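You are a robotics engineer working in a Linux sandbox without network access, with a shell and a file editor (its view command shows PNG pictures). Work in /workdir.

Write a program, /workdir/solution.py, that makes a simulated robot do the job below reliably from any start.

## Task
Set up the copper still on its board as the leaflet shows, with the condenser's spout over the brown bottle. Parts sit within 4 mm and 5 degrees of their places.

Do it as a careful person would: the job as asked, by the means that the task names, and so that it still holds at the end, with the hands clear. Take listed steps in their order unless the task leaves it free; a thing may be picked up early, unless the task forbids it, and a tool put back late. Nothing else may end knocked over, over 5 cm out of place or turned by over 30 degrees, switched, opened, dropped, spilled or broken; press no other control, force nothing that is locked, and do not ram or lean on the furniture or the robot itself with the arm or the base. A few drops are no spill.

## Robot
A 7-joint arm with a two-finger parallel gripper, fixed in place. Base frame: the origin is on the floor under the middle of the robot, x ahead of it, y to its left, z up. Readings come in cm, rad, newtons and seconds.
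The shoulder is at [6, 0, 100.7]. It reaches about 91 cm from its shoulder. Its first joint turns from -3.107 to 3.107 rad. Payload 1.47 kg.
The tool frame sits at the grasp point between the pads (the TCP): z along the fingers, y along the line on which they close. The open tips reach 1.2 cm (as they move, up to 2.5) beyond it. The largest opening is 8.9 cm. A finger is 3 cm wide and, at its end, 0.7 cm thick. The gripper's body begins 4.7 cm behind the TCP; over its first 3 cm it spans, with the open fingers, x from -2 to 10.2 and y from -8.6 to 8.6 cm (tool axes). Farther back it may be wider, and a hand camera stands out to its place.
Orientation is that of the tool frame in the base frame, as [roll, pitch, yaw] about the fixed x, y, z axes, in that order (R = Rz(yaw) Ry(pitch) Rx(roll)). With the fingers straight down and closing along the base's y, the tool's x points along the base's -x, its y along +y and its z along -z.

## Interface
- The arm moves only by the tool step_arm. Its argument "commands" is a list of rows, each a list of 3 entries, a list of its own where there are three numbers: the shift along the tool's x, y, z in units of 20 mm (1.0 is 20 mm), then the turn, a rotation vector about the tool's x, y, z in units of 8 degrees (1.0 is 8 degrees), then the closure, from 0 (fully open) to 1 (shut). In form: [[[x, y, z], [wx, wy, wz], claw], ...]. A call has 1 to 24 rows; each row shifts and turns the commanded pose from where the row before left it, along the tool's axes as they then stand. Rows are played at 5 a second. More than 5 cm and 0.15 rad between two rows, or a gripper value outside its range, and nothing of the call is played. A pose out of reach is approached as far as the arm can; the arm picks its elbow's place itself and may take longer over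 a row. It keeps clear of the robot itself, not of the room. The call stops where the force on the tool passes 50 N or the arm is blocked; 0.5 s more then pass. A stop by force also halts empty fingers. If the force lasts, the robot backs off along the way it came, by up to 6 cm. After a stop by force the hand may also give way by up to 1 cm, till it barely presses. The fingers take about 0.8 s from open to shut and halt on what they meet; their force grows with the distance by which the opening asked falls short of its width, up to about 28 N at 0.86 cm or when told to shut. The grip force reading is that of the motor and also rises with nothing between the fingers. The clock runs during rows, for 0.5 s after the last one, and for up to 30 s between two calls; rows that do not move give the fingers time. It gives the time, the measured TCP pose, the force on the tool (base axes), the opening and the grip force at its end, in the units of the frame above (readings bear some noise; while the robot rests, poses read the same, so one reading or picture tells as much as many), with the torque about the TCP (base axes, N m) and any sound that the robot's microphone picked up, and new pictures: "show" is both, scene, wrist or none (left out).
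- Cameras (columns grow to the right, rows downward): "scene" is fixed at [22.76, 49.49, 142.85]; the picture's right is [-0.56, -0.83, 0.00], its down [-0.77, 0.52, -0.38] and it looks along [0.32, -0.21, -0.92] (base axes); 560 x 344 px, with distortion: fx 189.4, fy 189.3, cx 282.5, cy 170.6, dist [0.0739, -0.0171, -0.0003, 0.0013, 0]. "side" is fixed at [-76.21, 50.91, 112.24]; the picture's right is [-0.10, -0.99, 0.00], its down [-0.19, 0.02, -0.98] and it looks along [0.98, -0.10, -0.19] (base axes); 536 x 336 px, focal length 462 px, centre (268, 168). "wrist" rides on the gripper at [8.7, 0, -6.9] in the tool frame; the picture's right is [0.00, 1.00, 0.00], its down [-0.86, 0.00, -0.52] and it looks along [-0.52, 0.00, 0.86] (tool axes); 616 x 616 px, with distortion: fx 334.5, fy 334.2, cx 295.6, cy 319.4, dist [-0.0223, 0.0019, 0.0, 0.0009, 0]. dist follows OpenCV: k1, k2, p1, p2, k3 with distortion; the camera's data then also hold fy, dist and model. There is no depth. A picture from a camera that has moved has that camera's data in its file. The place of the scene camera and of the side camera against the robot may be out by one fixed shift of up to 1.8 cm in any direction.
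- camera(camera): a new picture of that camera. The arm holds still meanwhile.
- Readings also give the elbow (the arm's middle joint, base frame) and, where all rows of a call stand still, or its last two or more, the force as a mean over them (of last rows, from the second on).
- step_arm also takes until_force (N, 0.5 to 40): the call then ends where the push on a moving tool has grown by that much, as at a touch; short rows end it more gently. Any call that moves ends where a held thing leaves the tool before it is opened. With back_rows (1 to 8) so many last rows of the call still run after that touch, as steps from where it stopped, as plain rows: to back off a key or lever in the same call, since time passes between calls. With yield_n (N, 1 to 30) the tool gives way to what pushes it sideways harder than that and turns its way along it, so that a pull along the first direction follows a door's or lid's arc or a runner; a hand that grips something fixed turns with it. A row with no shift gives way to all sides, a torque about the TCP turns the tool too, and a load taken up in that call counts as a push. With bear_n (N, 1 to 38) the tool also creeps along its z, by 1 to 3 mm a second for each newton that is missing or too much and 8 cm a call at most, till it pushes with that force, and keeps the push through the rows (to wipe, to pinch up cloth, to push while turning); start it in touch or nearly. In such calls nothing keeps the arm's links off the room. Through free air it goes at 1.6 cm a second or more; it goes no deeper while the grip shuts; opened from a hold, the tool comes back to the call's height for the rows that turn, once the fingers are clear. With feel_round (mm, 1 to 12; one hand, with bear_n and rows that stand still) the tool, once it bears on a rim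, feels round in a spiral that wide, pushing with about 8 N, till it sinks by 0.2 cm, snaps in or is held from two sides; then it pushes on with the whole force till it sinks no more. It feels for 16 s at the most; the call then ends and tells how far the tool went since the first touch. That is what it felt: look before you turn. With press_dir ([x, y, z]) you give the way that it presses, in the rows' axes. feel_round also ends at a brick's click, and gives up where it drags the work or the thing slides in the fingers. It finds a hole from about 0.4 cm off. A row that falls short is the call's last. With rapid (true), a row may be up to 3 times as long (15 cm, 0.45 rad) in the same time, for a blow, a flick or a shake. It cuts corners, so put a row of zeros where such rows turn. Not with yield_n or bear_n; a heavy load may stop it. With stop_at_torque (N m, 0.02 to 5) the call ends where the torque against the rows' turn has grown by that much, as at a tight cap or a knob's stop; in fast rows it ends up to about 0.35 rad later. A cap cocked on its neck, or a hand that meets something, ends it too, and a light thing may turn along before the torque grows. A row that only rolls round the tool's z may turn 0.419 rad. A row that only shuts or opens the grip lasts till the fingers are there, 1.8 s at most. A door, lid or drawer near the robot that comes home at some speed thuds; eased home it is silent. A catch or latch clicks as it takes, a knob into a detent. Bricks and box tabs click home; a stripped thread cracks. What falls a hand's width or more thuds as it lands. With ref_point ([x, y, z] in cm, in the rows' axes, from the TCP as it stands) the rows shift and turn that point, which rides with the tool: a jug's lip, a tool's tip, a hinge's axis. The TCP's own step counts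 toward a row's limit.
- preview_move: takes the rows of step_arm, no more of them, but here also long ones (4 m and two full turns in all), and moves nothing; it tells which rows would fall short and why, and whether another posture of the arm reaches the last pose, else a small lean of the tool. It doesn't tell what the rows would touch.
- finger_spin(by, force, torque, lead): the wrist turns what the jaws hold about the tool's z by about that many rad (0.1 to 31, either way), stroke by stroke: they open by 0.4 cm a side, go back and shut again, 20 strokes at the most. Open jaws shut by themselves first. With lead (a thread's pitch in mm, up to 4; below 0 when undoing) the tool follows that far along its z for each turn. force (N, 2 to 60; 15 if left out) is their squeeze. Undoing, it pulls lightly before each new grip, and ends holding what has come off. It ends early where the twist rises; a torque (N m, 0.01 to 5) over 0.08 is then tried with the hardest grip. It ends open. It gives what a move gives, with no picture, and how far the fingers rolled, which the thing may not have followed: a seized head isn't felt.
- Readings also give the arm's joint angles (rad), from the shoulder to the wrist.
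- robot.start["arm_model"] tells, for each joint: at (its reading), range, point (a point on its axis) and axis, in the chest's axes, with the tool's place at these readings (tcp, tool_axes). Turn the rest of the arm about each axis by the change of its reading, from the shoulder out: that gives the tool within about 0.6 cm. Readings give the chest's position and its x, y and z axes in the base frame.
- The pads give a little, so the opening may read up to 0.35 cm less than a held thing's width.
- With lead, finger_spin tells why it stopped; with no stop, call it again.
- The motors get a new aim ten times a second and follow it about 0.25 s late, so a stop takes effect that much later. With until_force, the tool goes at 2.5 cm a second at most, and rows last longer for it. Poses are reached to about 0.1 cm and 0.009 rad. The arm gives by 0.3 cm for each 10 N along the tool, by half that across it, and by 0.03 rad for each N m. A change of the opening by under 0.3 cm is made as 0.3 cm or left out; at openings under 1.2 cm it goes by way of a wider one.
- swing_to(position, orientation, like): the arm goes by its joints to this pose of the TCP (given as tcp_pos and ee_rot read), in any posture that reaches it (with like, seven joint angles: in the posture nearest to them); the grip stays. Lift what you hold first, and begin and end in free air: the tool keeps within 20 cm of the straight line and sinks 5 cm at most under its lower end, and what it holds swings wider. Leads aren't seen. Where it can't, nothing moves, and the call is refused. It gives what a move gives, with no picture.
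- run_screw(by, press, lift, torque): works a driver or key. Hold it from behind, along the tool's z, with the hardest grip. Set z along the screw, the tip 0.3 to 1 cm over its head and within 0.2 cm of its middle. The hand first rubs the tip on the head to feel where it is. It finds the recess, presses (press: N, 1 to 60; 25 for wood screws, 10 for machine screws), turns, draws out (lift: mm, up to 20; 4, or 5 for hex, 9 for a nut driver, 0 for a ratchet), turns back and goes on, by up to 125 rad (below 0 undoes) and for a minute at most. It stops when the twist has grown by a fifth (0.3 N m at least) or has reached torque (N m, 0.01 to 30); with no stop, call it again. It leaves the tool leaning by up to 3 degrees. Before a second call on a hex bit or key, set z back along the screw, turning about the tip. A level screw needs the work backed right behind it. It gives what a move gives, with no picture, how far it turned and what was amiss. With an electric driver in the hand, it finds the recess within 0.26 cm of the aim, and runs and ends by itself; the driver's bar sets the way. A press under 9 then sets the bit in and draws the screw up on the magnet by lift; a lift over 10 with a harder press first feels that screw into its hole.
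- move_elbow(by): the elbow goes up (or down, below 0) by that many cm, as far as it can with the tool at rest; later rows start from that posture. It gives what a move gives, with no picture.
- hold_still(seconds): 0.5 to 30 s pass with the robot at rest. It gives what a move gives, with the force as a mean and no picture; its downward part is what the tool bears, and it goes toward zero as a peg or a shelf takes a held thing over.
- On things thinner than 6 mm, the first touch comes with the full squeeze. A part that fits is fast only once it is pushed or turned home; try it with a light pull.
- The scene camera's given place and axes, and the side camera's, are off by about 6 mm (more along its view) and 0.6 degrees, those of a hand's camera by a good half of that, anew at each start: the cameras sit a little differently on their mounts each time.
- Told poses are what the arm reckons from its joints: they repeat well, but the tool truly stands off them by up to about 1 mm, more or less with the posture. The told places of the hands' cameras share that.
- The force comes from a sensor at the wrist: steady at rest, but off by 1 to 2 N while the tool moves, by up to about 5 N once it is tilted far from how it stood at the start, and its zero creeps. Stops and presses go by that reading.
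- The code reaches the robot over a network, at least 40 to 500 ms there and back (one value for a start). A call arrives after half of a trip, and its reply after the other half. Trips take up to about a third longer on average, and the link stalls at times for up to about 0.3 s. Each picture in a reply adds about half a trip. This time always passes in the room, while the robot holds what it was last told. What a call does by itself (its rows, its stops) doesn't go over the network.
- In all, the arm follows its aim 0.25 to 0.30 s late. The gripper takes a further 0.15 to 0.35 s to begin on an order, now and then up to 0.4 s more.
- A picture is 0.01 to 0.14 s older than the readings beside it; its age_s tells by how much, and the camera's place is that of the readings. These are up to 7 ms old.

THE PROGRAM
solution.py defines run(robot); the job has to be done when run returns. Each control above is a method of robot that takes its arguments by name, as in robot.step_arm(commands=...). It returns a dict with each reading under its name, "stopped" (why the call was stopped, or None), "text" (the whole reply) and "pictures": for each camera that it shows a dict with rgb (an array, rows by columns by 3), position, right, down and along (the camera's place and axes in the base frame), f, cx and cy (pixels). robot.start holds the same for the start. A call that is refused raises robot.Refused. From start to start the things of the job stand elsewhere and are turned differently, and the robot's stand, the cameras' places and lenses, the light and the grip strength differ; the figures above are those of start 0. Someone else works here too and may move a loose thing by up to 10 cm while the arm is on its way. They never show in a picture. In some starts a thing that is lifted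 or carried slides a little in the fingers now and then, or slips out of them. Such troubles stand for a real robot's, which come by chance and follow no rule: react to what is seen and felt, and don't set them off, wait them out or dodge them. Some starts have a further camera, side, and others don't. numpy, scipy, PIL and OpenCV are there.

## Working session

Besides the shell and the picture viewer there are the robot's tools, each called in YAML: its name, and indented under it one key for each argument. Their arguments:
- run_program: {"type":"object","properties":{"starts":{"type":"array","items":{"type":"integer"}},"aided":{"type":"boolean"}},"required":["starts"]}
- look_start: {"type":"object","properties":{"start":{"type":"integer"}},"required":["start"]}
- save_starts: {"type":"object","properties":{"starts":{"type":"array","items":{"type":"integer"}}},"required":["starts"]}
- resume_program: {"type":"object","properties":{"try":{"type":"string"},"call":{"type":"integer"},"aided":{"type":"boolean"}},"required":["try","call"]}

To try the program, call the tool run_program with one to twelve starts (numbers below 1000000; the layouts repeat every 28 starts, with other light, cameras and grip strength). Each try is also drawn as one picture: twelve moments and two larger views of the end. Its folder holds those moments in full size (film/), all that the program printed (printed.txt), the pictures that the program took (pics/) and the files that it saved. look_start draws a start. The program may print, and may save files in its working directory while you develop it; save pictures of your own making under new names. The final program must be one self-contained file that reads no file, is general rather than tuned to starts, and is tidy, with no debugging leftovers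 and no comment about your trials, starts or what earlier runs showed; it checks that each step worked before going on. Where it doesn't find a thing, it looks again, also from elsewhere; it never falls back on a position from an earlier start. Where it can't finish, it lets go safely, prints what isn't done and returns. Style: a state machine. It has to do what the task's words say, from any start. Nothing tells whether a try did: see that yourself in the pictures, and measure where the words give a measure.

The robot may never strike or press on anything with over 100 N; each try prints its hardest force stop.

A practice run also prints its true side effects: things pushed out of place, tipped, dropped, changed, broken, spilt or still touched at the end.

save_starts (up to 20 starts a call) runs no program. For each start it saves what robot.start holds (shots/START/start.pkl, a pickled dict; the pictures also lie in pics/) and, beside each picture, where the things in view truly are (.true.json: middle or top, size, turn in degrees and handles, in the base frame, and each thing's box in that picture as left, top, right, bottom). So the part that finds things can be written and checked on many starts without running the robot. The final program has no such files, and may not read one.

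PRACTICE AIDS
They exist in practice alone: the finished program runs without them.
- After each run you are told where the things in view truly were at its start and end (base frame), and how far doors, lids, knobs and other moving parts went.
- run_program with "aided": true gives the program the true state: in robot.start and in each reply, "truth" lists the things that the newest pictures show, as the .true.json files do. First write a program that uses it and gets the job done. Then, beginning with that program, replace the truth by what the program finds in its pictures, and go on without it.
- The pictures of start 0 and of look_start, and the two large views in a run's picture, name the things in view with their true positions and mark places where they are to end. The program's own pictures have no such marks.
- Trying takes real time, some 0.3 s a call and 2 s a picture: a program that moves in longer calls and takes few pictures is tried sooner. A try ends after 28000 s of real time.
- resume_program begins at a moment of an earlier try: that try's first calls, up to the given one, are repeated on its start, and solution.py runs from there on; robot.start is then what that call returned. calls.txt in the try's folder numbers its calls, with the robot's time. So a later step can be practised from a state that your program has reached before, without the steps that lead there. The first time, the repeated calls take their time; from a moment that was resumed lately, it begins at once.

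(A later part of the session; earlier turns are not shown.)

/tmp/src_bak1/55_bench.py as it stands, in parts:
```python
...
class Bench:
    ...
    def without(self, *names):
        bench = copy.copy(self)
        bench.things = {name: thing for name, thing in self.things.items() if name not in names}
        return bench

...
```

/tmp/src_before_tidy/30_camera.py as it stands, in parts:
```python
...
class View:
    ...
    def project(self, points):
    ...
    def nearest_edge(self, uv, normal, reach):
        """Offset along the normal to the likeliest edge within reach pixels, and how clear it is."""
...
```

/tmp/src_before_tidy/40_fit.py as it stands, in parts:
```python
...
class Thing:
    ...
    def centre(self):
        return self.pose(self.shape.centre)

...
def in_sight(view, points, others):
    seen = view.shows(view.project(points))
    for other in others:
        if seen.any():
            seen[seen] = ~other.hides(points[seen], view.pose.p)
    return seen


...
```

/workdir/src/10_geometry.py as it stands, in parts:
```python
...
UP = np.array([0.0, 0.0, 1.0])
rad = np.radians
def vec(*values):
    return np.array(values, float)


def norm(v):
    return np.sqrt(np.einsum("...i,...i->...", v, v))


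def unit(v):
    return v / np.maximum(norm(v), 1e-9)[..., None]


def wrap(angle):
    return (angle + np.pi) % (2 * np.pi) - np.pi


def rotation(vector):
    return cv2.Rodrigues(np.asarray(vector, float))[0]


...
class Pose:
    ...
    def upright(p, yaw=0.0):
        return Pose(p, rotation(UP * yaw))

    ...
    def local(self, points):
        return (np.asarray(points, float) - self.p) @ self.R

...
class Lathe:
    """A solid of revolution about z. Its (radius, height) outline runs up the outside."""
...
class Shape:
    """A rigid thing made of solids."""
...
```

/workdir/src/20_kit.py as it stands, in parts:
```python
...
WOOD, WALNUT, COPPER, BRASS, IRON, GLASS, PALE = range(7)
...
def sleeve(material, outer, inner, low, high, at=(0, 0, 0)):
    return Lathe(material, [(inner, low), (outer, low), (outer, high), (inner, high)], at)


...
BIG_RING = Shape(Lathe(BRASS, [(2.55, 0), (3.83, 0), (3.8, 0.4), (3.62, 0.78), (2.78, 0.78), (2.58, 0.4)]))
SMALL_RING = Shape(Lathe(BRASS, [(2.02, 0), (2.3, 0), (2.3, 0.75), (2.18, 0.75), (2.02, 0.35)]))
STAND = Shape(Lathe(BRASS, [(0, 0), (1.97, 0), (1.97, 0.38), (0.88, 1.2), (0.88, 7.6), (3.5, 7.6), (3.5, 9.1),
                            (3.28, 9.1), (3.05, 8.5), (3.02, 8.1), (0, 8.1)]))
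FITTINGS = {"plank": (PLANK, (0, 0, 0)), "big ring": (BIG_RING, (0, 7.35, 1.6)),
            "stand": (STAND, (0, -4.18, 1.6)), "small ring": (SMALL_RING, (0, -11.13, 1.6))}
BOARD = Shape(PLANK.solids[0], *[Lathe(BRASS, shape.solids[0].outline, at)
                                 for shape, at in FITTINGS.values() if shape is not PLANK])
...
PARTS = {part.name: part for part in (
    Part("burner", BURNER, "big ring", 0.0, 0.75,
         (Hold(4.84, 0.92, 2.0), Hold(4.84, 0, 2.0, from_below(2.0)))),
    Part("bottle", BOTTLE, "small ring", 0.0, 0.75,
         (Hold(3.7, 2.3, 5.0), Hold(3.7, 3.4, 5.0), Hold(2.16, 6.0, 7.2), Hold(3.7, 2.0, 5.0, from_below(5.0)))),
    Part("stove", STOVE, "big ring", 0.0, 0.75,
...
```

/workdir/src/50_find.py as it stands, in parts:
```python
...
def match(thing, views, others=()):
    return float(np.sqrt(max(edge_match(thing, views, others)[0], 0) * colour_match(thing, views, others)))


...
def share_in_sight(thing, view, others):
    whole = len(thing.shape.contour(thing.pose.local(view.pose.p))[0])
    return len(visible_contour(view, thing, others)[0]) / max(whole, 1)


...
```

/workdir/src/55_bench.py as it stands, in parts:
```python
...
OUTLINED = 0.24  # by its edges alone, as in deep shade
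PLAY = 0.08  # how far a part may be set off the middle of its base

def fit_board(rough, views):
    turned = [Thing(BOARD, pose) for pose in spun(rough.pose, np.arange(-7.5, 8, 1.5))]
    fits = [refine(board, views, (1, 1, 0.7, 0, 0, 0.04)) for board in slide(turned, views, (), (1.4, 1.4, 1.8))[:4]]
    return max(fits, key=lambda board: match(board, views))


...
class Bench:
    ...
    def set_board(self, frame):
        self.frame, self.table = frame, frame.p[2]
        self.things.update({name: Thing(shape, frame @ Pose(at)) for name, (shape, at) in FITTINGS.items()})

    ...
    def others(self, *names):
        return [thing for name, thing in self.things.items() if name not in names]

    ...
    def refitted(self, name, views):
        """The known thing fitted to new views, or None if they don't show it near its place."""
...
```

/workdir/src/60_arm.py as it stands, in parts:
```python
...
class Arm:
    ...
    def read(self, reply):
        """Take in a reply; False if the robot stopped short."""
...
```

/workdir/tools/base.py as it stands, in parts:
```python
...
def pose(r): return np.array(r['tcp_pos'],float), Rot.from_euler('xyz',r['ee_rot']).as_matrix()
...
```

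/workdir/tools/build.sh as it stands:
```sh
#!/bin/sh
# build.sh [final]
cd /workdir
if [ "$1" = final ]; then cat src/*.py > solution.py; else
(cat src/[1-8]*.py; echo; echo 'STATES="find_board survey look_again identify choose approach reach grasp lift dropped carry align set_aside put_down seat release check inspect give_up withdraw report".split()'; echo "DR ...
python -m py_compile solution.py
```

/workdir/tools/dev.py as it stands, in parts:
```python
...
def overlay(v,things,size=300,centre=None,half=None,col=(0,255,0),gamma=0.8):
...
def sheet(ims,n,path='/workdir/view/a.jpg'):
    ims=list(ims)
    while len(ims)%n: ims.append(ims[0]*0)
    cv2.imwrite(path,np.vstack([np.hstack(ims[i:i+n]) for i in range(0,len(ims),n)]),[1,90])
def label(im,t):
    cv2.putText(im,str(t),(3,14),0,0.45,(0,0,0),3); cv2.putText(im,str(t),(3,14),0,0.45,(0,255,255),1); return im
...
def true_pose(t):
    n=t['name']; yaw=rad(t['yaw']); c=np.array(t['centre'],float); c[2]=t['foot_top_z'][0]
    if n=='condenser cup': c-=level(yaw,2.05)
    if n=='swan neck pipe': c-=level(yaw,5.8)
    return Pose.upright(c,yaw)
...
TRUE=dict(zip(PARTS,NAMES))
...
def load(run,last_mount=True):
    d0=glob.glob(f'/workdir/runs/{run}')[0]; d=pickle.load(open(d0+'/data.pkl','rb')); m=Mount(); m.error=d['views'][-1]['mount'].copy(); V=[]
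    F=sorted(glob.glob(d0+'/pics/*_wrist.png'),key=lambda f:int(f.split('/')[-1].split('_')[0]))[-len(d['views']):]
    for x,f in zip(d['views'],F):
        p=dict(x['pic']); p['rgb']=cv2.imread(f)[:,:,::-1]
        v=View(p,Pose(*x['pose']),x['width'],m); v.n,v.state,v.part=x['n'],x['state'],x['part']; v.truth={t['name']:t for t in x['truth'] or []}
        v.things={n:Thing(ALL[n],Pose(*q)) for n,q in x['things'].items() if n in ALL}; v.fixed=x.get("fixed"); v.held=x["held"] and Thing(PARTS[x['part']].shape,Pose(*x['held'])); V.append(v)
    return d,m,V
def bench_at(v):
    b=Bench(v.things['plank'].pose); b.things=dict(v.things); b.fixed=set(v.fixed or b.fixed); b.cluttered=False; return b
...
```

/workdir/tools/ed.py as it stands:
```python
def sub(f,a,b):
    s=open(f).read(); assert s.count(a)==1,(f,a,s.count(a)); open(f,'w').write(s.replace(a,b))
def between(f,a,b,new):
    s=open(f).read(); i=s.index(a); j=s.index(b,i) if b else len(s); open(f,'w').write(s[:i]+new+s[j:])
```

```bash
cd /workdir; cat > /tmp/d24.py <<'E'
exec(open('/workdir/tools/dev.py').read())
for f in sorted(glob.glob('/workdir/runs/02[4-6]_start*/data.pkl')):
    d=pickle.load(open(f,'rb')); T={n:Pose(*q) for n,q in d['things'].items()}
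    tr={}
    for v in d['views']:
        for t in v['truth'] or []: tr[t['name']]=t
    F=T['plank']
    g=lambda n:F.local(T[n].p)[:2]
    h=lambda n:F.local(vec(*tr[n]['centre']))[:2]
    print(f.split('/')[-2],'big',g('big ring'),'burner',h('spirit burner'),'| stand',g('stand'),'coil',h('cooling coil'),'| small',g('small ring'),'bottle est',g('bottle'),'true',h('receiver bottle'))
print(tr['receiver bottle'])
E
python /tmp/d24.py; ls start0/pics; python -c "
import json;j=json.load(open('/workdir/shots/1/pics/'+sorted(f for f in __import__('os').listdir('/workdir/shots/1/pics') if f.endswith('true.json'))[0]));print(str(j)[:1500])"
```

```text
024_start10 big [0.01 7.29] burner [-0.04  7.28] | stand [ 0.02 -4.17] coil [ 0.11 -4.18] | small [  0.02 -11.12] bottle est [  0.05 -11.03] true [ -0.03 -10.96]
024_start11 big [-0.13  7.37] burner [-0.18  7.4 ] | stand [-0.01 -4.12] coil [ 0.15 -3.98] | small [  0.02 -10.62] bottle est [  0.19 -10.72] true [  0.15 -10.7 ]
024_start15 big [-0.06  7.31] burner [-0.01  7.31] | stand [-0.02 -4.1 ] coil [-0.03 -4.09] | small [ -0.1  -10.58] bottle est [ -0.1  -10.59] true [ -0.13 -10.79]
024_start16 big [0.05 7.31] burner [0.14 7.25] | stand [-0.05 -4.22] coil [ 0.18 -4.14] | small [ -0.22 -10.76] bottle est [ -0.18 -10.86] true [ -0.04 -10.85]
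024_start17 big [-0.06  7.4 ] burner [0.   7.31] | stand [-0.03 -4.18] coil [ 0.12 -4.21] | small [  0.01 -10.94] bottle est [ -0.09 -10.83] true [  0.07 -10.93]
024_start18 big [0.09 7.36] burner [0.18 7.36] | stand [ 0.08 -4.13] coil [ 0.34 -4.04] | small [  0.17 -10.78] bottle est [  0.1 -10.7] true [  0.12 -10.74]
024_start6 big [-0.05  7.24] burner [0.01 7.44] | stand [-0.02 -4.25] coil [-0.02 -4.22] | small [ -0.13 -10.61] bottle est [ -0.08 -10.59] true [ -0.06 -10.66]
024_start8 big [-0.02  7.33] burner [-0.01  7.3 ] | stand [-0.01 -4.17] coil [ 0.2  -4.08] | small [ -0.1  -10.68] bottle est [ -0.03 -10.75] true [ -0.01 -10.8 ]
025_start18 big [0.05 7.39] burner [0.08 7.35] | stand [ 0.05 -4.17] coil [ 0.13 -4.15] | small [ -0.04 -10.75] bottle est [ -0.06 -10.81] true [  0.01 -10.85]
026_start19 big [0.04 7.27] burner [0.14 7.3 ] | stand [ 0.06 -4.21] coil [ 0.16 -4.15] | small [ -0.16 -10.74] bottle est [ -0.11 -10.94] true [ -0.05 -10.87]
026_start21 big [-0.01  7.36] burner [0.09 7.32] | stand [ 0.   -4.15] coil [ 0.01 -4.07] | small [ -0.1  -10.63] bottle est [ -0.06 -10.64] true [ -0.06 -10.78]
026_start22 big [0.01 7.3 ] burner [-0.06  7.23] | stand [ 0.   -4.19] coil [ 0.24 -4.17] | small [ -0.17 -11.04] bottle est [ -0.05 -10.97] true [ -0.16 -10.97]
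026_start23 big [0.04 7.33] burner [-0.04  7.24] | stand [-0.06 -4.21] coil [-0.02 -4.22] | small [ -0.04 -10.99] bottle est [  0.12 -10.84] true [ -0.09 -10.94]
026_start24 big [-0.02  7.36] burner [0.03 7.39] | stand [-0.09 -4.19] coil [-0.05 -4.13] | small [ -0.06 -11.07] bottle est [ -0.04 -11.08] true [ -0.06 -10.92]
026_start25 big [-0.01  7.33] burner [0.1  7.38] | stand [ 0.04 -4.15] coil [ 0.31 -4.  ] | small [ -0.09 -10.79] bottle est [  0.01 -10.79] true [  0.09 -10.72]
026_start26 big [-0.04  7.34] burner [-0.19  7.36] | stand [-0.01 -4.14] coil [ 0.  -4.1] | small [ -0.18 -10.66] bottle est [ -0.17 -10.78] true [ -0.18 -10.81]
026_start27 big [-0.12  7.3 ] burner [-0.04  7.45] | stand [ 0.   -4.16] coil [-0.11 -4.15] | small [ -0.1  -10.81] bottle est [ -0.13 -10.85] true [ -0.09 -10.75]
{'name': 'receiver bottle', 'centre': [53.2, -6.1, 78.2], 'size': [3.7, 3.7, 7.2], 'yaw': -70.0, 'tilt': 0, 'foot_top_z': [74.6, 81.8]}
000_scene.json
000_scene.png
000_side.json
000_side.png
000_wrist.json
000_wrist.png
{'time_s': 0.0, 'things': [{'name': 'spirit burner', 'centre': [37.9, 18.3, 75.1], 'size': [4.9, 4.9, 4.3], 'yaw': 3.0, 'tilt': 0, 'foot_top_z': [73.0, 77.3], 'box': [253, 245, 268, 261]}, {'name': 'stove ring', 'centre': [46.7, 28.8, 75.8], 'size': [8.6, 8.6, 5.6], 'yaw': 91.0, 'tilt': 0, 'foot_top_z': [73.0, 78.6], 'box': [199, 244, 232, 282]}, {'name': 'copper pot', 'centre': [33.6, 29.1, 76.9], 'size': [10.0, 10.0, 7.8], 'yaw': -97.0, 'tilt': 0, 'foot_top_z': [73.0, 80.8], 'box': [232, 258, 269, 303]}, {'name': 'herb sieve', 'centre': [39.3, -7.6, 74.8], 'size': [4.8, 4.8, 3.7], 'yaw': 48.0, 'tilt': 0, 'foot_top_z': [73.0, 76.7], 'box': [286, 204, 297, 215]}, {'name': 'herb column', 'centre': [56.8, 16.3, 75.6], 'size': [5.7, 5.7, 5.2], 'yaw': 151.0, 'tilt':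 0, 'foot_top_z': [73.0, 78.2], 'box': [211, 217, 229, 237]}, {'name': 'onion head', 'centre': [58.8, 26.1, 76.6], 'size': [6.9, 6.9, 7.2], 'yaw': -102.0, 'tilt': 0, 'foot_top_z': [73.0, 80.2], 'box': [183, 229, 206, 254]}, {'name': 'receiver bottle', 'centre': [47.5, -32.1, 76.6], 'size': [3.7, 3.7, 7.2], 'yaw': 1.0, 'tilt': 0, 'foot_top_z': [73.0, 80.2], 'box': [295, 171, 302, 185]}, {'name': 'condenser cup', 'centre': [36.8, -24.4, 76.3], 'size': [9.9, 5.8, 6.6], 'yaw': 0.0, 'tilt': 0, 'foot_top_z': [73.0, 79.6], 'box': [302, 182, 323, 200]}, {'name': 'cooling coil', 'centre': [48.4, -23.7, 77.5], 'size': [4.9, 4.9, 9.0], 'yaw': 63.0, 'tilt': 0, 'foot_top_z': [73.0, 82.0], 'box': [285, 174, 295, 192]}, {'name': 'swa
```

```bash
cd /workdir; cat > /tmp/d25.py <<'E'
exec(open('/workdir/tools/dev.py').read())
ims=[]
for run in ('024_start10','024_start15','026_start21'):
    d,m,V=load(run)
    F=V[-1].things['plank'].pose
    ring=Thing(SMALL_RING,F@Pose((0,-10.83,1.6)))
    c=[v for v in V if v.part in (None,'burner','bottle') and v.state!='check']
    c=sorted(c,key=lambda v:-share_in_sight(ring,v,[Thing(STAND,F@Pose((0,-4.18,1.6)))]+([Thing(v.held.shape,v.tool@v.held.pose)] if v.held else []))/norm(v.pose.p-ring.centre))[:2]
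    for v in c:
        uv=v.project(ring.centre[None])[0]; h=4.2*v.K[0,0]/v.pose.local(ring.centre)[2]
        ims+=[label(overlay(v,[],330,uv,h,gamma=0.55),run+' %d'%v.n),overlay(v,[(ring.shape,ring.pose)],330,uv,h,gamma=0.55)]
sheet(ims,4)
E
python /tmp/d25.py
```

```text
(no output)
```

View /workdir/view/a.jpg

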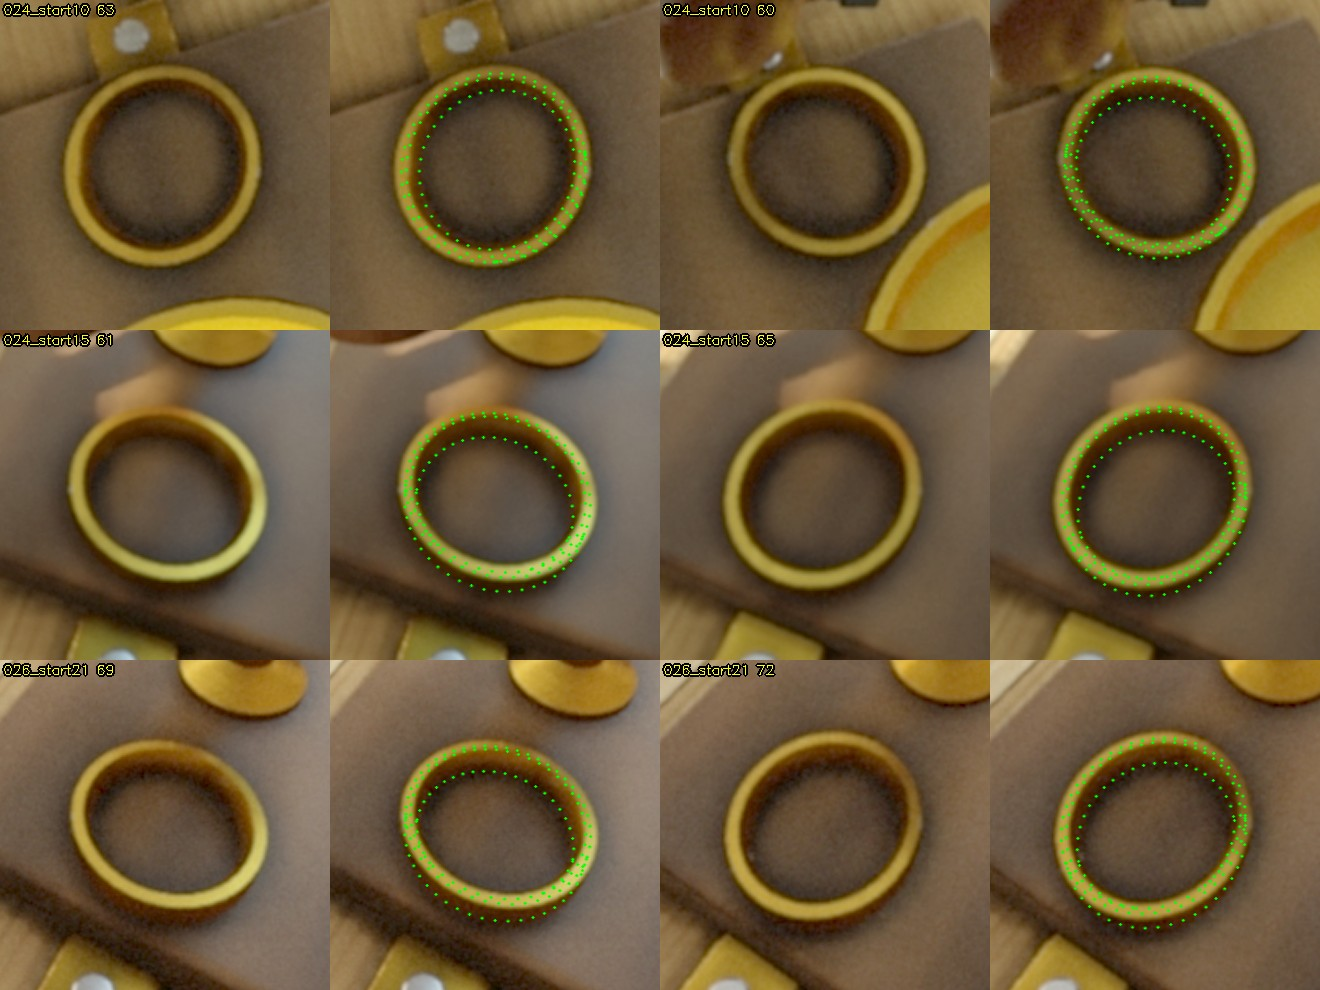

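```bash
cd /workdir; cat > /tmp/d26.py <<'E'
exec(open('/workdir/tools/dev.py').read())
from scipy.optimize import minimize
data=[]
for run in ('024_start10','024_start15','026_start21','024_start6','026_start24','026_start27','024_start17','026_start19'):
    d,m,V=load(run)
    F=V[-1].things['plank'].pose
    ring=Thing(SMALL_RING,F@Pose((0,-10.83,1.6)))
    c=[v for v in V if v.part in (None,'burner','bottle') and v.state!='check']
    oth=lambda v:[Thing(STAND,F@Pose((0,-4.18,1.6)))]+([Thing(v.held.shape,v.tool@v.held.pose)] if v.held else [])
    c=sorted(c,key=lambda v:-share_in_sight(ring,v,oth(v))/norm(v.pose.p-ring.centre))[:4]
    data+=[(F,v,oth(v)) for v in c]
phi=np.linspace(0,2*np.pi,48,endpoint=False); out=np.c_[np.cos(phi),np.sin(phi),0*phi]; tan=np.cross(UP,out)
def pts(p,F,k): return F(vec(p[0],p[1],1.6+p[2])+out*p[3+k])
p=vec(0,-10.83,1.0,2.45,2.05)
for it in range(5):
    obs=[]
    for F,v,o in data:
        for k in (0,1):
            P=pts(p,F,k); uv=v.project(P); n=unit(v.project(P+0.02*tan@F.R.T)-uv)[:,::-1]*[1,-1]
            off,cl=v.nearest_edge(uv,n,2); ok=in_sight(v,P,o)
            obs.append((F,v,k,uv+off[:,None]*n,n,cl*ok))
    r=least_squares(lambda p:np.concatenate([np.sum((v.project(pts(p,F,k))-t)*n,1)*w for F,v,k,t,n,w in obs]),p,loss='cauchy',f_scale=0.5)
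    p=r.x; print(np.round(p,3).tolist(),np.std(r.fun))
E
python /tmp/d26.py
```

```text
[-0.005, -10.864, 0.91, 2.423, 2.094] 0.7923398791005528
[-0.007, -10.87, 0.879, 2.421, 2.102] 0.7674483264351076
[-0.007, -10.871, 0.871, 2.422, 2.102] 0.7646370758663356
[-0.007, -10.87, 0.87, 2.422, 2.103] 0.7665457943907908
[-0.007, -10.87, 0.87, 2.422, 2.102] 0.766009313620805
```

```bash
cd /workdir; cat > /tmp/d27.py <<'E'
exec(open('/workdir/tools/dev.py').read())
rows={n:[] for n in PARTS}; yaws={n:[] for n in PARTS}; est={n:[] for n in PARTS}; runs=[]
for f in sorted(glob.glob('/workdir/runs/%s_start*/data.pkl'%sys.argv[1])):
    d=pickle.load(open(f,'rb')); T={n:Pose(*q) for n,q in d['things'].items()}
    tr={};first={}
    for v in d['views']:
        for t in v['truth'] or []: tr[t['name']]=t; first.setdefault(t['name'],t)
    p=first['swan neck pipe']; F=Pose.upright(vec(*p['centre'])*[1,1,0],rad(p['yaw']+90))@Pose((15.5,-0.3,0))
    if abs(tr['dial thermometer']['centre'][2]-102.1)>0.3: continue
    runs.append(f.split('/')[-2])
    for n in PARTS:
        t=tr[TRUE[n]]; rows[n].append(F.local(true_pose(t).p)[:2]); yaws[n].append((t['yaw']-np.degrees(F.yaw),t['tilt'])); est[n].append(F.local(T[n].p)[:2])
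for n in PARTS:
    a=np.array(rows[n]); print('%-12s'%n,'mean',a.mean(0),'sd',a.std(0),'max dev %.2f'%norm(a-a.mean(0)).max(),'max |x| %.2f'%abs(a[:,0]).max(),'tilt',max(y[1] for y in yaws[n]),'est-true',(np.array(est[n])-a).mean(0))
for r,c,k,y,e in zip(runs,rows['coil'],rows['cup'],yaws['coil'],est['coil']): print(r,c,c-k,y,e)
print([round(y[0]+90) for y in yaws['cup']],[round(y[0]+90) for y in yaws['pipe']])
E
python /tmp/d27.py '02[4-6]'
```

```text
burner       mean [0.03 7.35] sd [0.08 0.06] max dev 0.19 max |x| 0.20 tilt 0 est-true [-0.   -0.02]
bottle       mean [ -0.03 -10.81] sd [0.07 0.08] max dev 0.21 max |x| 0.16 tilt 0 est-true [-0.01  0.02]
stove        mean [0.06 7.35] sd [0.07 0.05] max dev 0.17 max |x| 0.13 tilt 0 est-true [-0.01 -0.01]
pot          mean [0.07 7.38] sd [0.11 0.09] max dev 0.21 max |x| 0.27 tilt 0 est-true [ 0.02 -0.04]
sieve        mean [0.05 7.37] sd [0.13 0.08] max dev 0.25 max |x| 0.30 tilt 0 est-true [-0.01 -0.02]
column       mean [0.04 7.4 ] sd [0.13 0.06] max dev 0.30 max |x| 0.34 tilt 0 est-true [0.07 0.  ]
head         mean [0.03 7.38] sd [0.13 0.08] max dev 0.25 max |x| 0.27 tilt 0 est-true [ 0.02 -0.03]
cup          mean [ 0.06 -4.14] sd [0.06 0.06] max dev 0.15 max |x| 0.20 tilt 0 est-true [-0.01 -0.01]
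coil         mean [ 0.11 -4.11] sd [0.09 0.07] max dev 0.23 max |x| 0.30 tilt 0 est-true [-0.01 -0.03]
pipe         mean [0.06 7.42] sd [0.15 0.11] max dev 0.31 max |x| 0.27 tilt 0 est-true [-0.01 -0.01]
thermometer  mean [0.08 5.87] sd [0.14 0.12] max dev 0.33 max |x| 0.27 tilt 0 est-true [-0. -0.]
024_start10 [ 0.13 -4.15] [0.11 0.07] (np.float64(-151.0), 0) [ 0.28 -4.11]
024_start11 [ 0.06 -4.08] [-0.04  0.07] (np.float64(-134.0), 0) [-0.04 -4.2 ]
024_start15 [ 0.1 -4. ] [0.   0.05] (np.float64(-27.0), 0) [ 0.18 -3.92]
024_start16 [ 0.13 -4.01] [0.14 0.07] (np.float64(-16.0), 0) [ 0.04 -4.13]
024_start17 [ 0.06 -4.23] [ 0.11 -0.07] (np.float64(-102.0), 0) [ 0.01 -4.2 ]
024_start18 [ 0.2 -4. ] [0.08 0.18] (np.float64(170.0), 0) [ 0.09 -3.96]
024_start6 [-0.01 -4.3 ] [-0.07  0.  ] (np.float64(-212.0), 0) [-0.02 -4.38]
024_start8 [ 0.2  -4.08] [0.14 0.08] (np.float64(-107.0), 0) [ 0.17 -4.15]
025_start18 [ 0.  -4.1] [ 0.   -0.05] (np.float64(40.0), 0) [-0.1  -4.15]
026_start19 [ 0.06 -4.08] [0.11 0.  ] (np.float64(10.0), 0) [-0.   -4.08]
026_start21 [ 0.06 -4.08] [0.   0.07] (np.float64(-66.0), 0) [ 0.1  -4.09]
026_start22 [ 0.3 -4.1] [0.2  0.05] (np.float64(17.0), 0) [ 0.29 -4.13]
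026_start23 [ 0.13 -4.15] [ 0.04 -0.07] (np.float64(102.0), 0) [ 0.28 -4.12]
026_start24 [ 0.13 -4.15] [-0.   -0.07] (np.float64(102.0), 0) [ 0.13 -4.27]
026_start25 [ 0.2  -4.08] [0.11 0.14] (np.float64(-9.0), 0) [ 0.17 -4.1 ]
026_start26 [ 0.2  -4.08] [0.   0.07] (np.float64(13.0), 0) [ 0.33 -4.15]
026_start27 [-0.1 -4.1] [-0.2   0.05] (np.float64(155.0), 0) [-0.23 -4.14]
[-1, -1, 0, 0, -1, -9, 0, -4, 0, 1, 0, 0, 1, 0, 1, 0, 0] [0, 0, 0, 1, 1, 2, -1, 1, 1, 0, 0, 0, 0, 0, 1, 0, 0]
```

```bash
cd /workdir; grep -v swing runs/025_start18/log.txt | grep -A32 "approach cup" | cut -c1-200 | head -60; for d in runs/02[4-8]*; do grep -E "check .*cup lean" $d/log.txt | sed 's/.*err//' | awk -v d=$d '{printf "%s %s\n", d, $0}' | cut -c1-90; done | awk '{for(i=1;i<=NF;i++) if($i=="yaw") printf "%s ", $(i+1)}'
```

```text
 203   348s choose    cpu  0.2 -> approach cup h0 t10 hand [ 7. 10. -0.]
 207   355s approach  cpu  0.9 -> reach cup lean 0 err [-0.08  0.01 -0.05] tilt 0 yaw -3 at [-11.83 -21.36   0.  ]
 210   361s reach     cpu  0.5 -> grasp cup lean 0 err [-0.05  0.01 -0.05] tilt 0 yaw -3 at [-11.8  -21.36   0.  ]
 212   365s grasp     cpu  0.0 -> lift w 5.76
 213   366s lift      cpu  0.0 -> carry 
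 220   375s carry     cpu  0.7 -> align 
 220   375s align     cpu  0.5 -> seat cup lean 0 err [-0.12 -0.04 -0.04] tilt 0 yaw -2 | stand lean 0 
    #224 step_arm until 7.0 off [ 0.07 -0.01  0.62] F [ 0.1 -0.4  0.2] w 5.76 foot 9.72 | stopped in row 23: touch; the commanded pose now lies on the row's line, as far along as the tool got
 224   385s seat      cpu  0.3 -> release off [ 0.07 -0.01  0.02]
 226   388s release   cpu  0.0 -> check 
 233   401s check     cpu  3.0 -> choose cup lean 0 err [-0.15  0.03 -0.05] tilt 0 yaw -0 at [-0.02 -4.17  9.7 ]
 233   401s choose    cpu  0.3 -> approach cup h0 t10 hand [33. 10.  0.]
 238   409s approach  cpu  1.3 -> reach cup lean 0 err [-0.12  0.04 -0.05] tilt 0 yaw -0 at [ 0.   -4.17  9.7 ]
 241   415s reach     cpu  0.5 -> grasp cup lean 0 err [-0.11  0.05 -0.05] tilt 0 yaw -0 at [ 0.01 -4.16  9.7 ]
 243   418s grasp     cpu  0.0 -> lift w 5.76
 244   420s lift      cpu  0.0 -> carry 
 248   423s carry     cpu  0.5 -> align 
 248   423s align     cpu  0.3 -> seat cup lean 0 err [-0.13  0.02  0.04] tilt 0 yaw -1 | stand lean 0 
    #252 step_arm until 7.0 off [0.07 0.01 0.6 ] F [-0.8  0.1  5.1] w 5.76 foot 9.70 | 
 253   434s seat      cpu  0.2 -> release off [0.04 0.01 0.03]
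 255   438s release   cpu  0.0 -> check 
 262   449s check     cpu  2.8 -> choose cup lean 0 err [-0.07 -0.01 -0.05] tilt 0 yaw 0 at [ 0.06 -4.11  9.7 ]
 262   449s choose    cpu  0.0 -> choose 
 262   449s choose    cpu  0.5 -> approach coil h0 t10 hand [-10.  10.  -0.]
 267   459s approach  cpu  1.0 -> reach coil lean 0 err [-0.08  0.04 -0.05] tilt 0 yaw -40 at [ -2.52 -22.61   0.  ]
 270   465s reach     cpu  0.3 -> grasp coil lean 0 err [-0.05  0.04 -0.05] tilt 0 yaw -40 at [ -2.49 -22.6    0.  ]
 272   468s grasp     cpu  0.0 -> lift w 1.96
 273   469s lift      cpu  0.0 -> carry 
 278   476s carry     cpu  0.5 -> align 
 278   476s align     cpu  0.6 -> seat coil lean 0 err [-0.16 -0.01 -0.02] tilt 0 yaw -40 | cup lean 0 err [-0.08 -0.04 -0.05] tilt 0 yaw 0
    #284 step_arm until 7.0 off [0.14 0.01 0.62] F [ 0.1 -0.8  0.5] w 1.96 foot 10.12 | stopped in row 22: touch; the commanded pose now lies on the row's line, as far along as the tool got
 284   496s seat      cpu  0.2 -> release off [0.14 0.01 0.02]
 286   499s release   cpu  0.0 -> check 
 287   499s check     cpu  0.2 -> choose coil lean 0 err [-0.02 -0.07 -0.05] tilt 0 yaw -40 at [ 0.11 -4.22 10.1 ]
 287   499s choose    cpu  0.0 -> choose 
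 287   499s choose    cpu  0.2 -> approach pipe h0 t10 hand [ 0. 10. -0.]
 291   505s approach  cpu  0.5 -> reach pipe lean 0 err [-0.09  0.03 -0.05] tilt 0 yaw -0 at [-15.42   6.13   0.8 ]
 294   510s reach     cpu  0.3 -> grasp pipe lean 0 err [-0.09  0.01 -0.05] tilt 0 yaw -0 at [-15.42   6.11   0.8 ]
 296   513s grasp     cpu  0.0 -> lift w 1.56
 297   516s lift      cpu  0.0 -> carry 
 302   522s carry     cpu  0.6 -> align 
 302   522s align     cpu  0.6 -> seat pipe lean 0 err [-0.08  0.06 -0.05] tilt 0 yaw -0 | head lean 0 err [-0.06 -0.05 -0.05] tilt 0 yaw 95  | coil lean 0 err [-0.1  -0.05 -0.05] tilt 0 yaw -40
    #306 step_arm until 7.0 off [-0.04  0.01  0.6 ] F [-0.7 -0.3  4.2] w 1.56 foot 17.50 | 
 307   535s seat      cpu  0.1 -> release off [-0.05 -0.    0.15]
0 0 0 0 1 0 -0 3 -0 0 -0 0 0 -0 -0 1 -0 0 0 -0 -1 -0 0 -0 -0 -1 -1 -0 0 1 
```

```bash
cd /workdir; cat > /tmp/d28.py <<'E'
exec(open('/workdir/tools/dev.py').read())
import re,collections
R=collections.defaultdict(list)
for f in sorted(glob.glob('/workdir/runs/02[5-8]_start*/data.pkl')):
    d=pickle.load(open(f,'rb')); C=d['calls']; 
    F=Pose(*d['things']['plank'])
    for i,c in enumerate(C):
        if c['state']=='seat' and c['until']==7 and C[i+1]['state']=='release' and C[i-1]['until'] is None:
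            H=Pose(*c['pose']); o=(c['pose'][0]-c['aim'][0]); p=C[i-1]; op=p['pose'][0]-p['aim'][0]
            az=np.arctan2(*(H.p-vec(6,0,0))[1::-1]); Z=rotation(UP*az)
            R['rad'].append(np.r_[(o@Z)[:2],(op@Z),norm((H.p-vec(6,0,0))[:2]),c['rows'],(vec(*c['force'])@Z)])
a=np.array(R['rad']); print(len(a),'mean',a.mean(0),'sd',a.std(0)); print(np.corrcoef(a.T)[:2]); print(np.percentile(norm(a[:,:2]),[50,90,99]))
print(a[np.argsort(-norm(a[:,:2]))[:14]])
E
python /tmp/d28.py
```

```text
85 mean [ 0.05 -0.01 -0.01 -0.   -0.01 54.5  23.05 -0.11  0.03  0.37] sd [0.04 0.04 0.04 0.04 0.04 5.86 0.57 0.46 0.45 0.5 ]
[[ 1.   -0.12  0.3  -0.14  0.17  0.25  0.04  0.06 -0.16  0.09]
 [-0.12  1.    0.16  0.29 -0.07 -0.02 -0.06 -0.18  0.15 -0.1 ]]
[0.06 0.11 0.15]
[[ 0.16 -0.02  0.02 -0.03 -0.   59.77 23.   -0.58 -0.56  0.3 ]
 [ 0.12 -0.08  0.03 -0.01  0.01 61.21 23.    2.36 -1.31  0.5 ]
 [ 0.12 -0.09 -0.02  0.12  0.   64.5  23.    0.2  -0.09  0.6 ]
 [ 0.14 -0.01  0.03 -0.02 -0.01 52.49 23.   -0.8   0.03  0.1 ]
 [ 0.12 -0.04  0.04 -0.04 -0.03 59.82 23.   -0.59 -0.24  0.2 ]
 [ 0.12 -0.01  0.06 -0.01 -0.03 59.11 23.   -0.01 -0.28 -0.7 ]
 [ 0.11 -0.03  0.   -0.02 -0.05 64.39 22.   -0.63  0.13  0.1 ]
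 [ 0.11 -0.01 -0.01 -0.07  0.01 65.08 23.   -0.22  0.03  0.7 ]
 [ 0.08 -0.08 -0.04 -0.07 -0.01 57.24 23.   -0.6  -0.11  0.3 ]
 [ 0.09  0.05 -0.03  0.02  0.02 54.22 23.   -0.2   0.64  0.3 ]
 [ 0.1   0.01 -0.03  0.02 -0.02 59.08 23.   -0.14  0.    0.5 ]
 [ 0.1   0.01  0.01  0.01 -0.   42.91 23.   -0.2  -0.58  0.4 ]
 [ 0.06 -0.08  0.05  0.    0.03 54.54 23.   -0.3  -0.4   0.2 ]
 [ 0.09  0.03 -0.04 -0.   -0.   55.43 23.   -0.39  0.22  0.8 ]]
```

```bash
cd /workdir; python - <<'E'
exec(open('tools/ed.py').read())
sub('src/20_kit.py','''SMALL_RING = Shape(Lathe(BRASS, [(2.02, 0), (2.3, 0), (2.3, 0.75), (2.18, 0.75), (2.02, 0.35)]))''','''SMALL_RING = Shape(sleeve(BRASS, 2.42, 2.1, 0, 0.87))''')
sub('src/20_kit.py','(0, -11.13, 1.6)','(0, -10.87, 1.6)')
sub('src/20_kit.py','''"small ring", 0.0, 0.75,''','''"small ring", 0.0, 0.87,''')
sub('src/55_bench.py','PLAY = 0.08','PLAY = 0.12')
E
cat > /tmp/d29.py <<'E'
exec(open('/workdir/tools/dev.py').read())
for run in [f.split('/')[-1] for f in sorted(glob.glob('/workdir/runs/02[46]_start*'))]:
    d,m,V=load(run)
    c=[v for v in V if v.part=='bottle' and v.state=='carry'][-2:]
    b=bench_at(c[-1]); F=b.frame; b.set_board(F)
    vs=[v.without(Thing(v.held.shape,v.tool@v.held.pose)) for v in c]
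    fit=b.refitted('small ring',vs)
    S=[v for v in V if v.state in('find_board','survey')][:10]
    bd=fit_board(Thing(BOARD,F),S)
    print(run,fit and (F.local(fit.pose.p),round(match(fit,vs,b.others('small ring')),2)),'board',F.local(bd.pose.p),round(np.degrees(wrap(bd.pose.yaw-F.yaw)),2),round(match(bd,S),2))
E
python /tmp/d29.py
```

```text
024_start10 (array([  0.01, -10.89,   1.6 ]), 0.45) board [ 0.  0. -0.] 0.03 0.54
024_start11 (array([  0.16, -10.83,   1.6 ]), 0.42) board [-0.02 -0.01 -0.01] 0.61 0.5
024_start15 (array([ -0.02, -10.81,   1.6 ]), 0.39) board [-0. -0.  0.] -0.05 0.5
024_start16 (array([ -0.09, -10.95,   1.6 ]), 0.41) board [-0.   -0.   -0.01] -0.05 0.5
024_start17 (array([ -0.03, -10.77,   1.6 ]), 0.43) board [-0.01 -0.01 -0.03] 0.22 0.52
024_start18 (array([  0.06, -10.81,   1.6 ]), 0.42) board [-0.    0.   -0.02] -0.11 0.53
024_start6 (array([ -0.02, -10.82,   1.6 ]), 0.38) board [ 0.   -0.01 -0.01] 0.16 0.53
024_start8 (array([  0.02, -10.88,   1.6 ]), 0.4) board [ 0.01 -0.   -0.01] 0.05 0.53
026_start19 (array([ -0.05, -10.95,   1.6 ]), 0.42) board [-0.01 -0.   -0.02] 0.14 0.53
026_start21 (array([  0.03, -10.85,   1.6 ]), 0.37) board [0. 0. 0.] 0.0 0.52
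026_start22 (array([ -0.02, -10.87,   1.6 ]), 0.52) board [ 0.   -0.   -0.01] -0.0 0.51
026_start23 (array([  0.05, -10.87,   1.6 ]), 0.42) board [ 0.   -0.   -0.01] 0.05 0.54
026_start24 (array([ -0.06, -10.87,   1.6 ]), 0.41) board [-0.02 -0.01  0.01] -0.19 0.5
026_start25 (array([ -0.02, -10.85,   1.6 ]), 0.48) board [-0. -0. -0.] -0.03 0.52
026_start26 (array([ -0.05, -10.87,   1.6 ]), 0.39) board [ 0.05 -0.01 -0.02] 0.25 0.53
026_start27 (array([ -0.06, -10.92,   1.6 ]), 0.41) board [-0.   -0.01 -0.01] 0.09 0.49
```

```bash
cd /workdir; tools/build.sh
```

```text
(no output)
```

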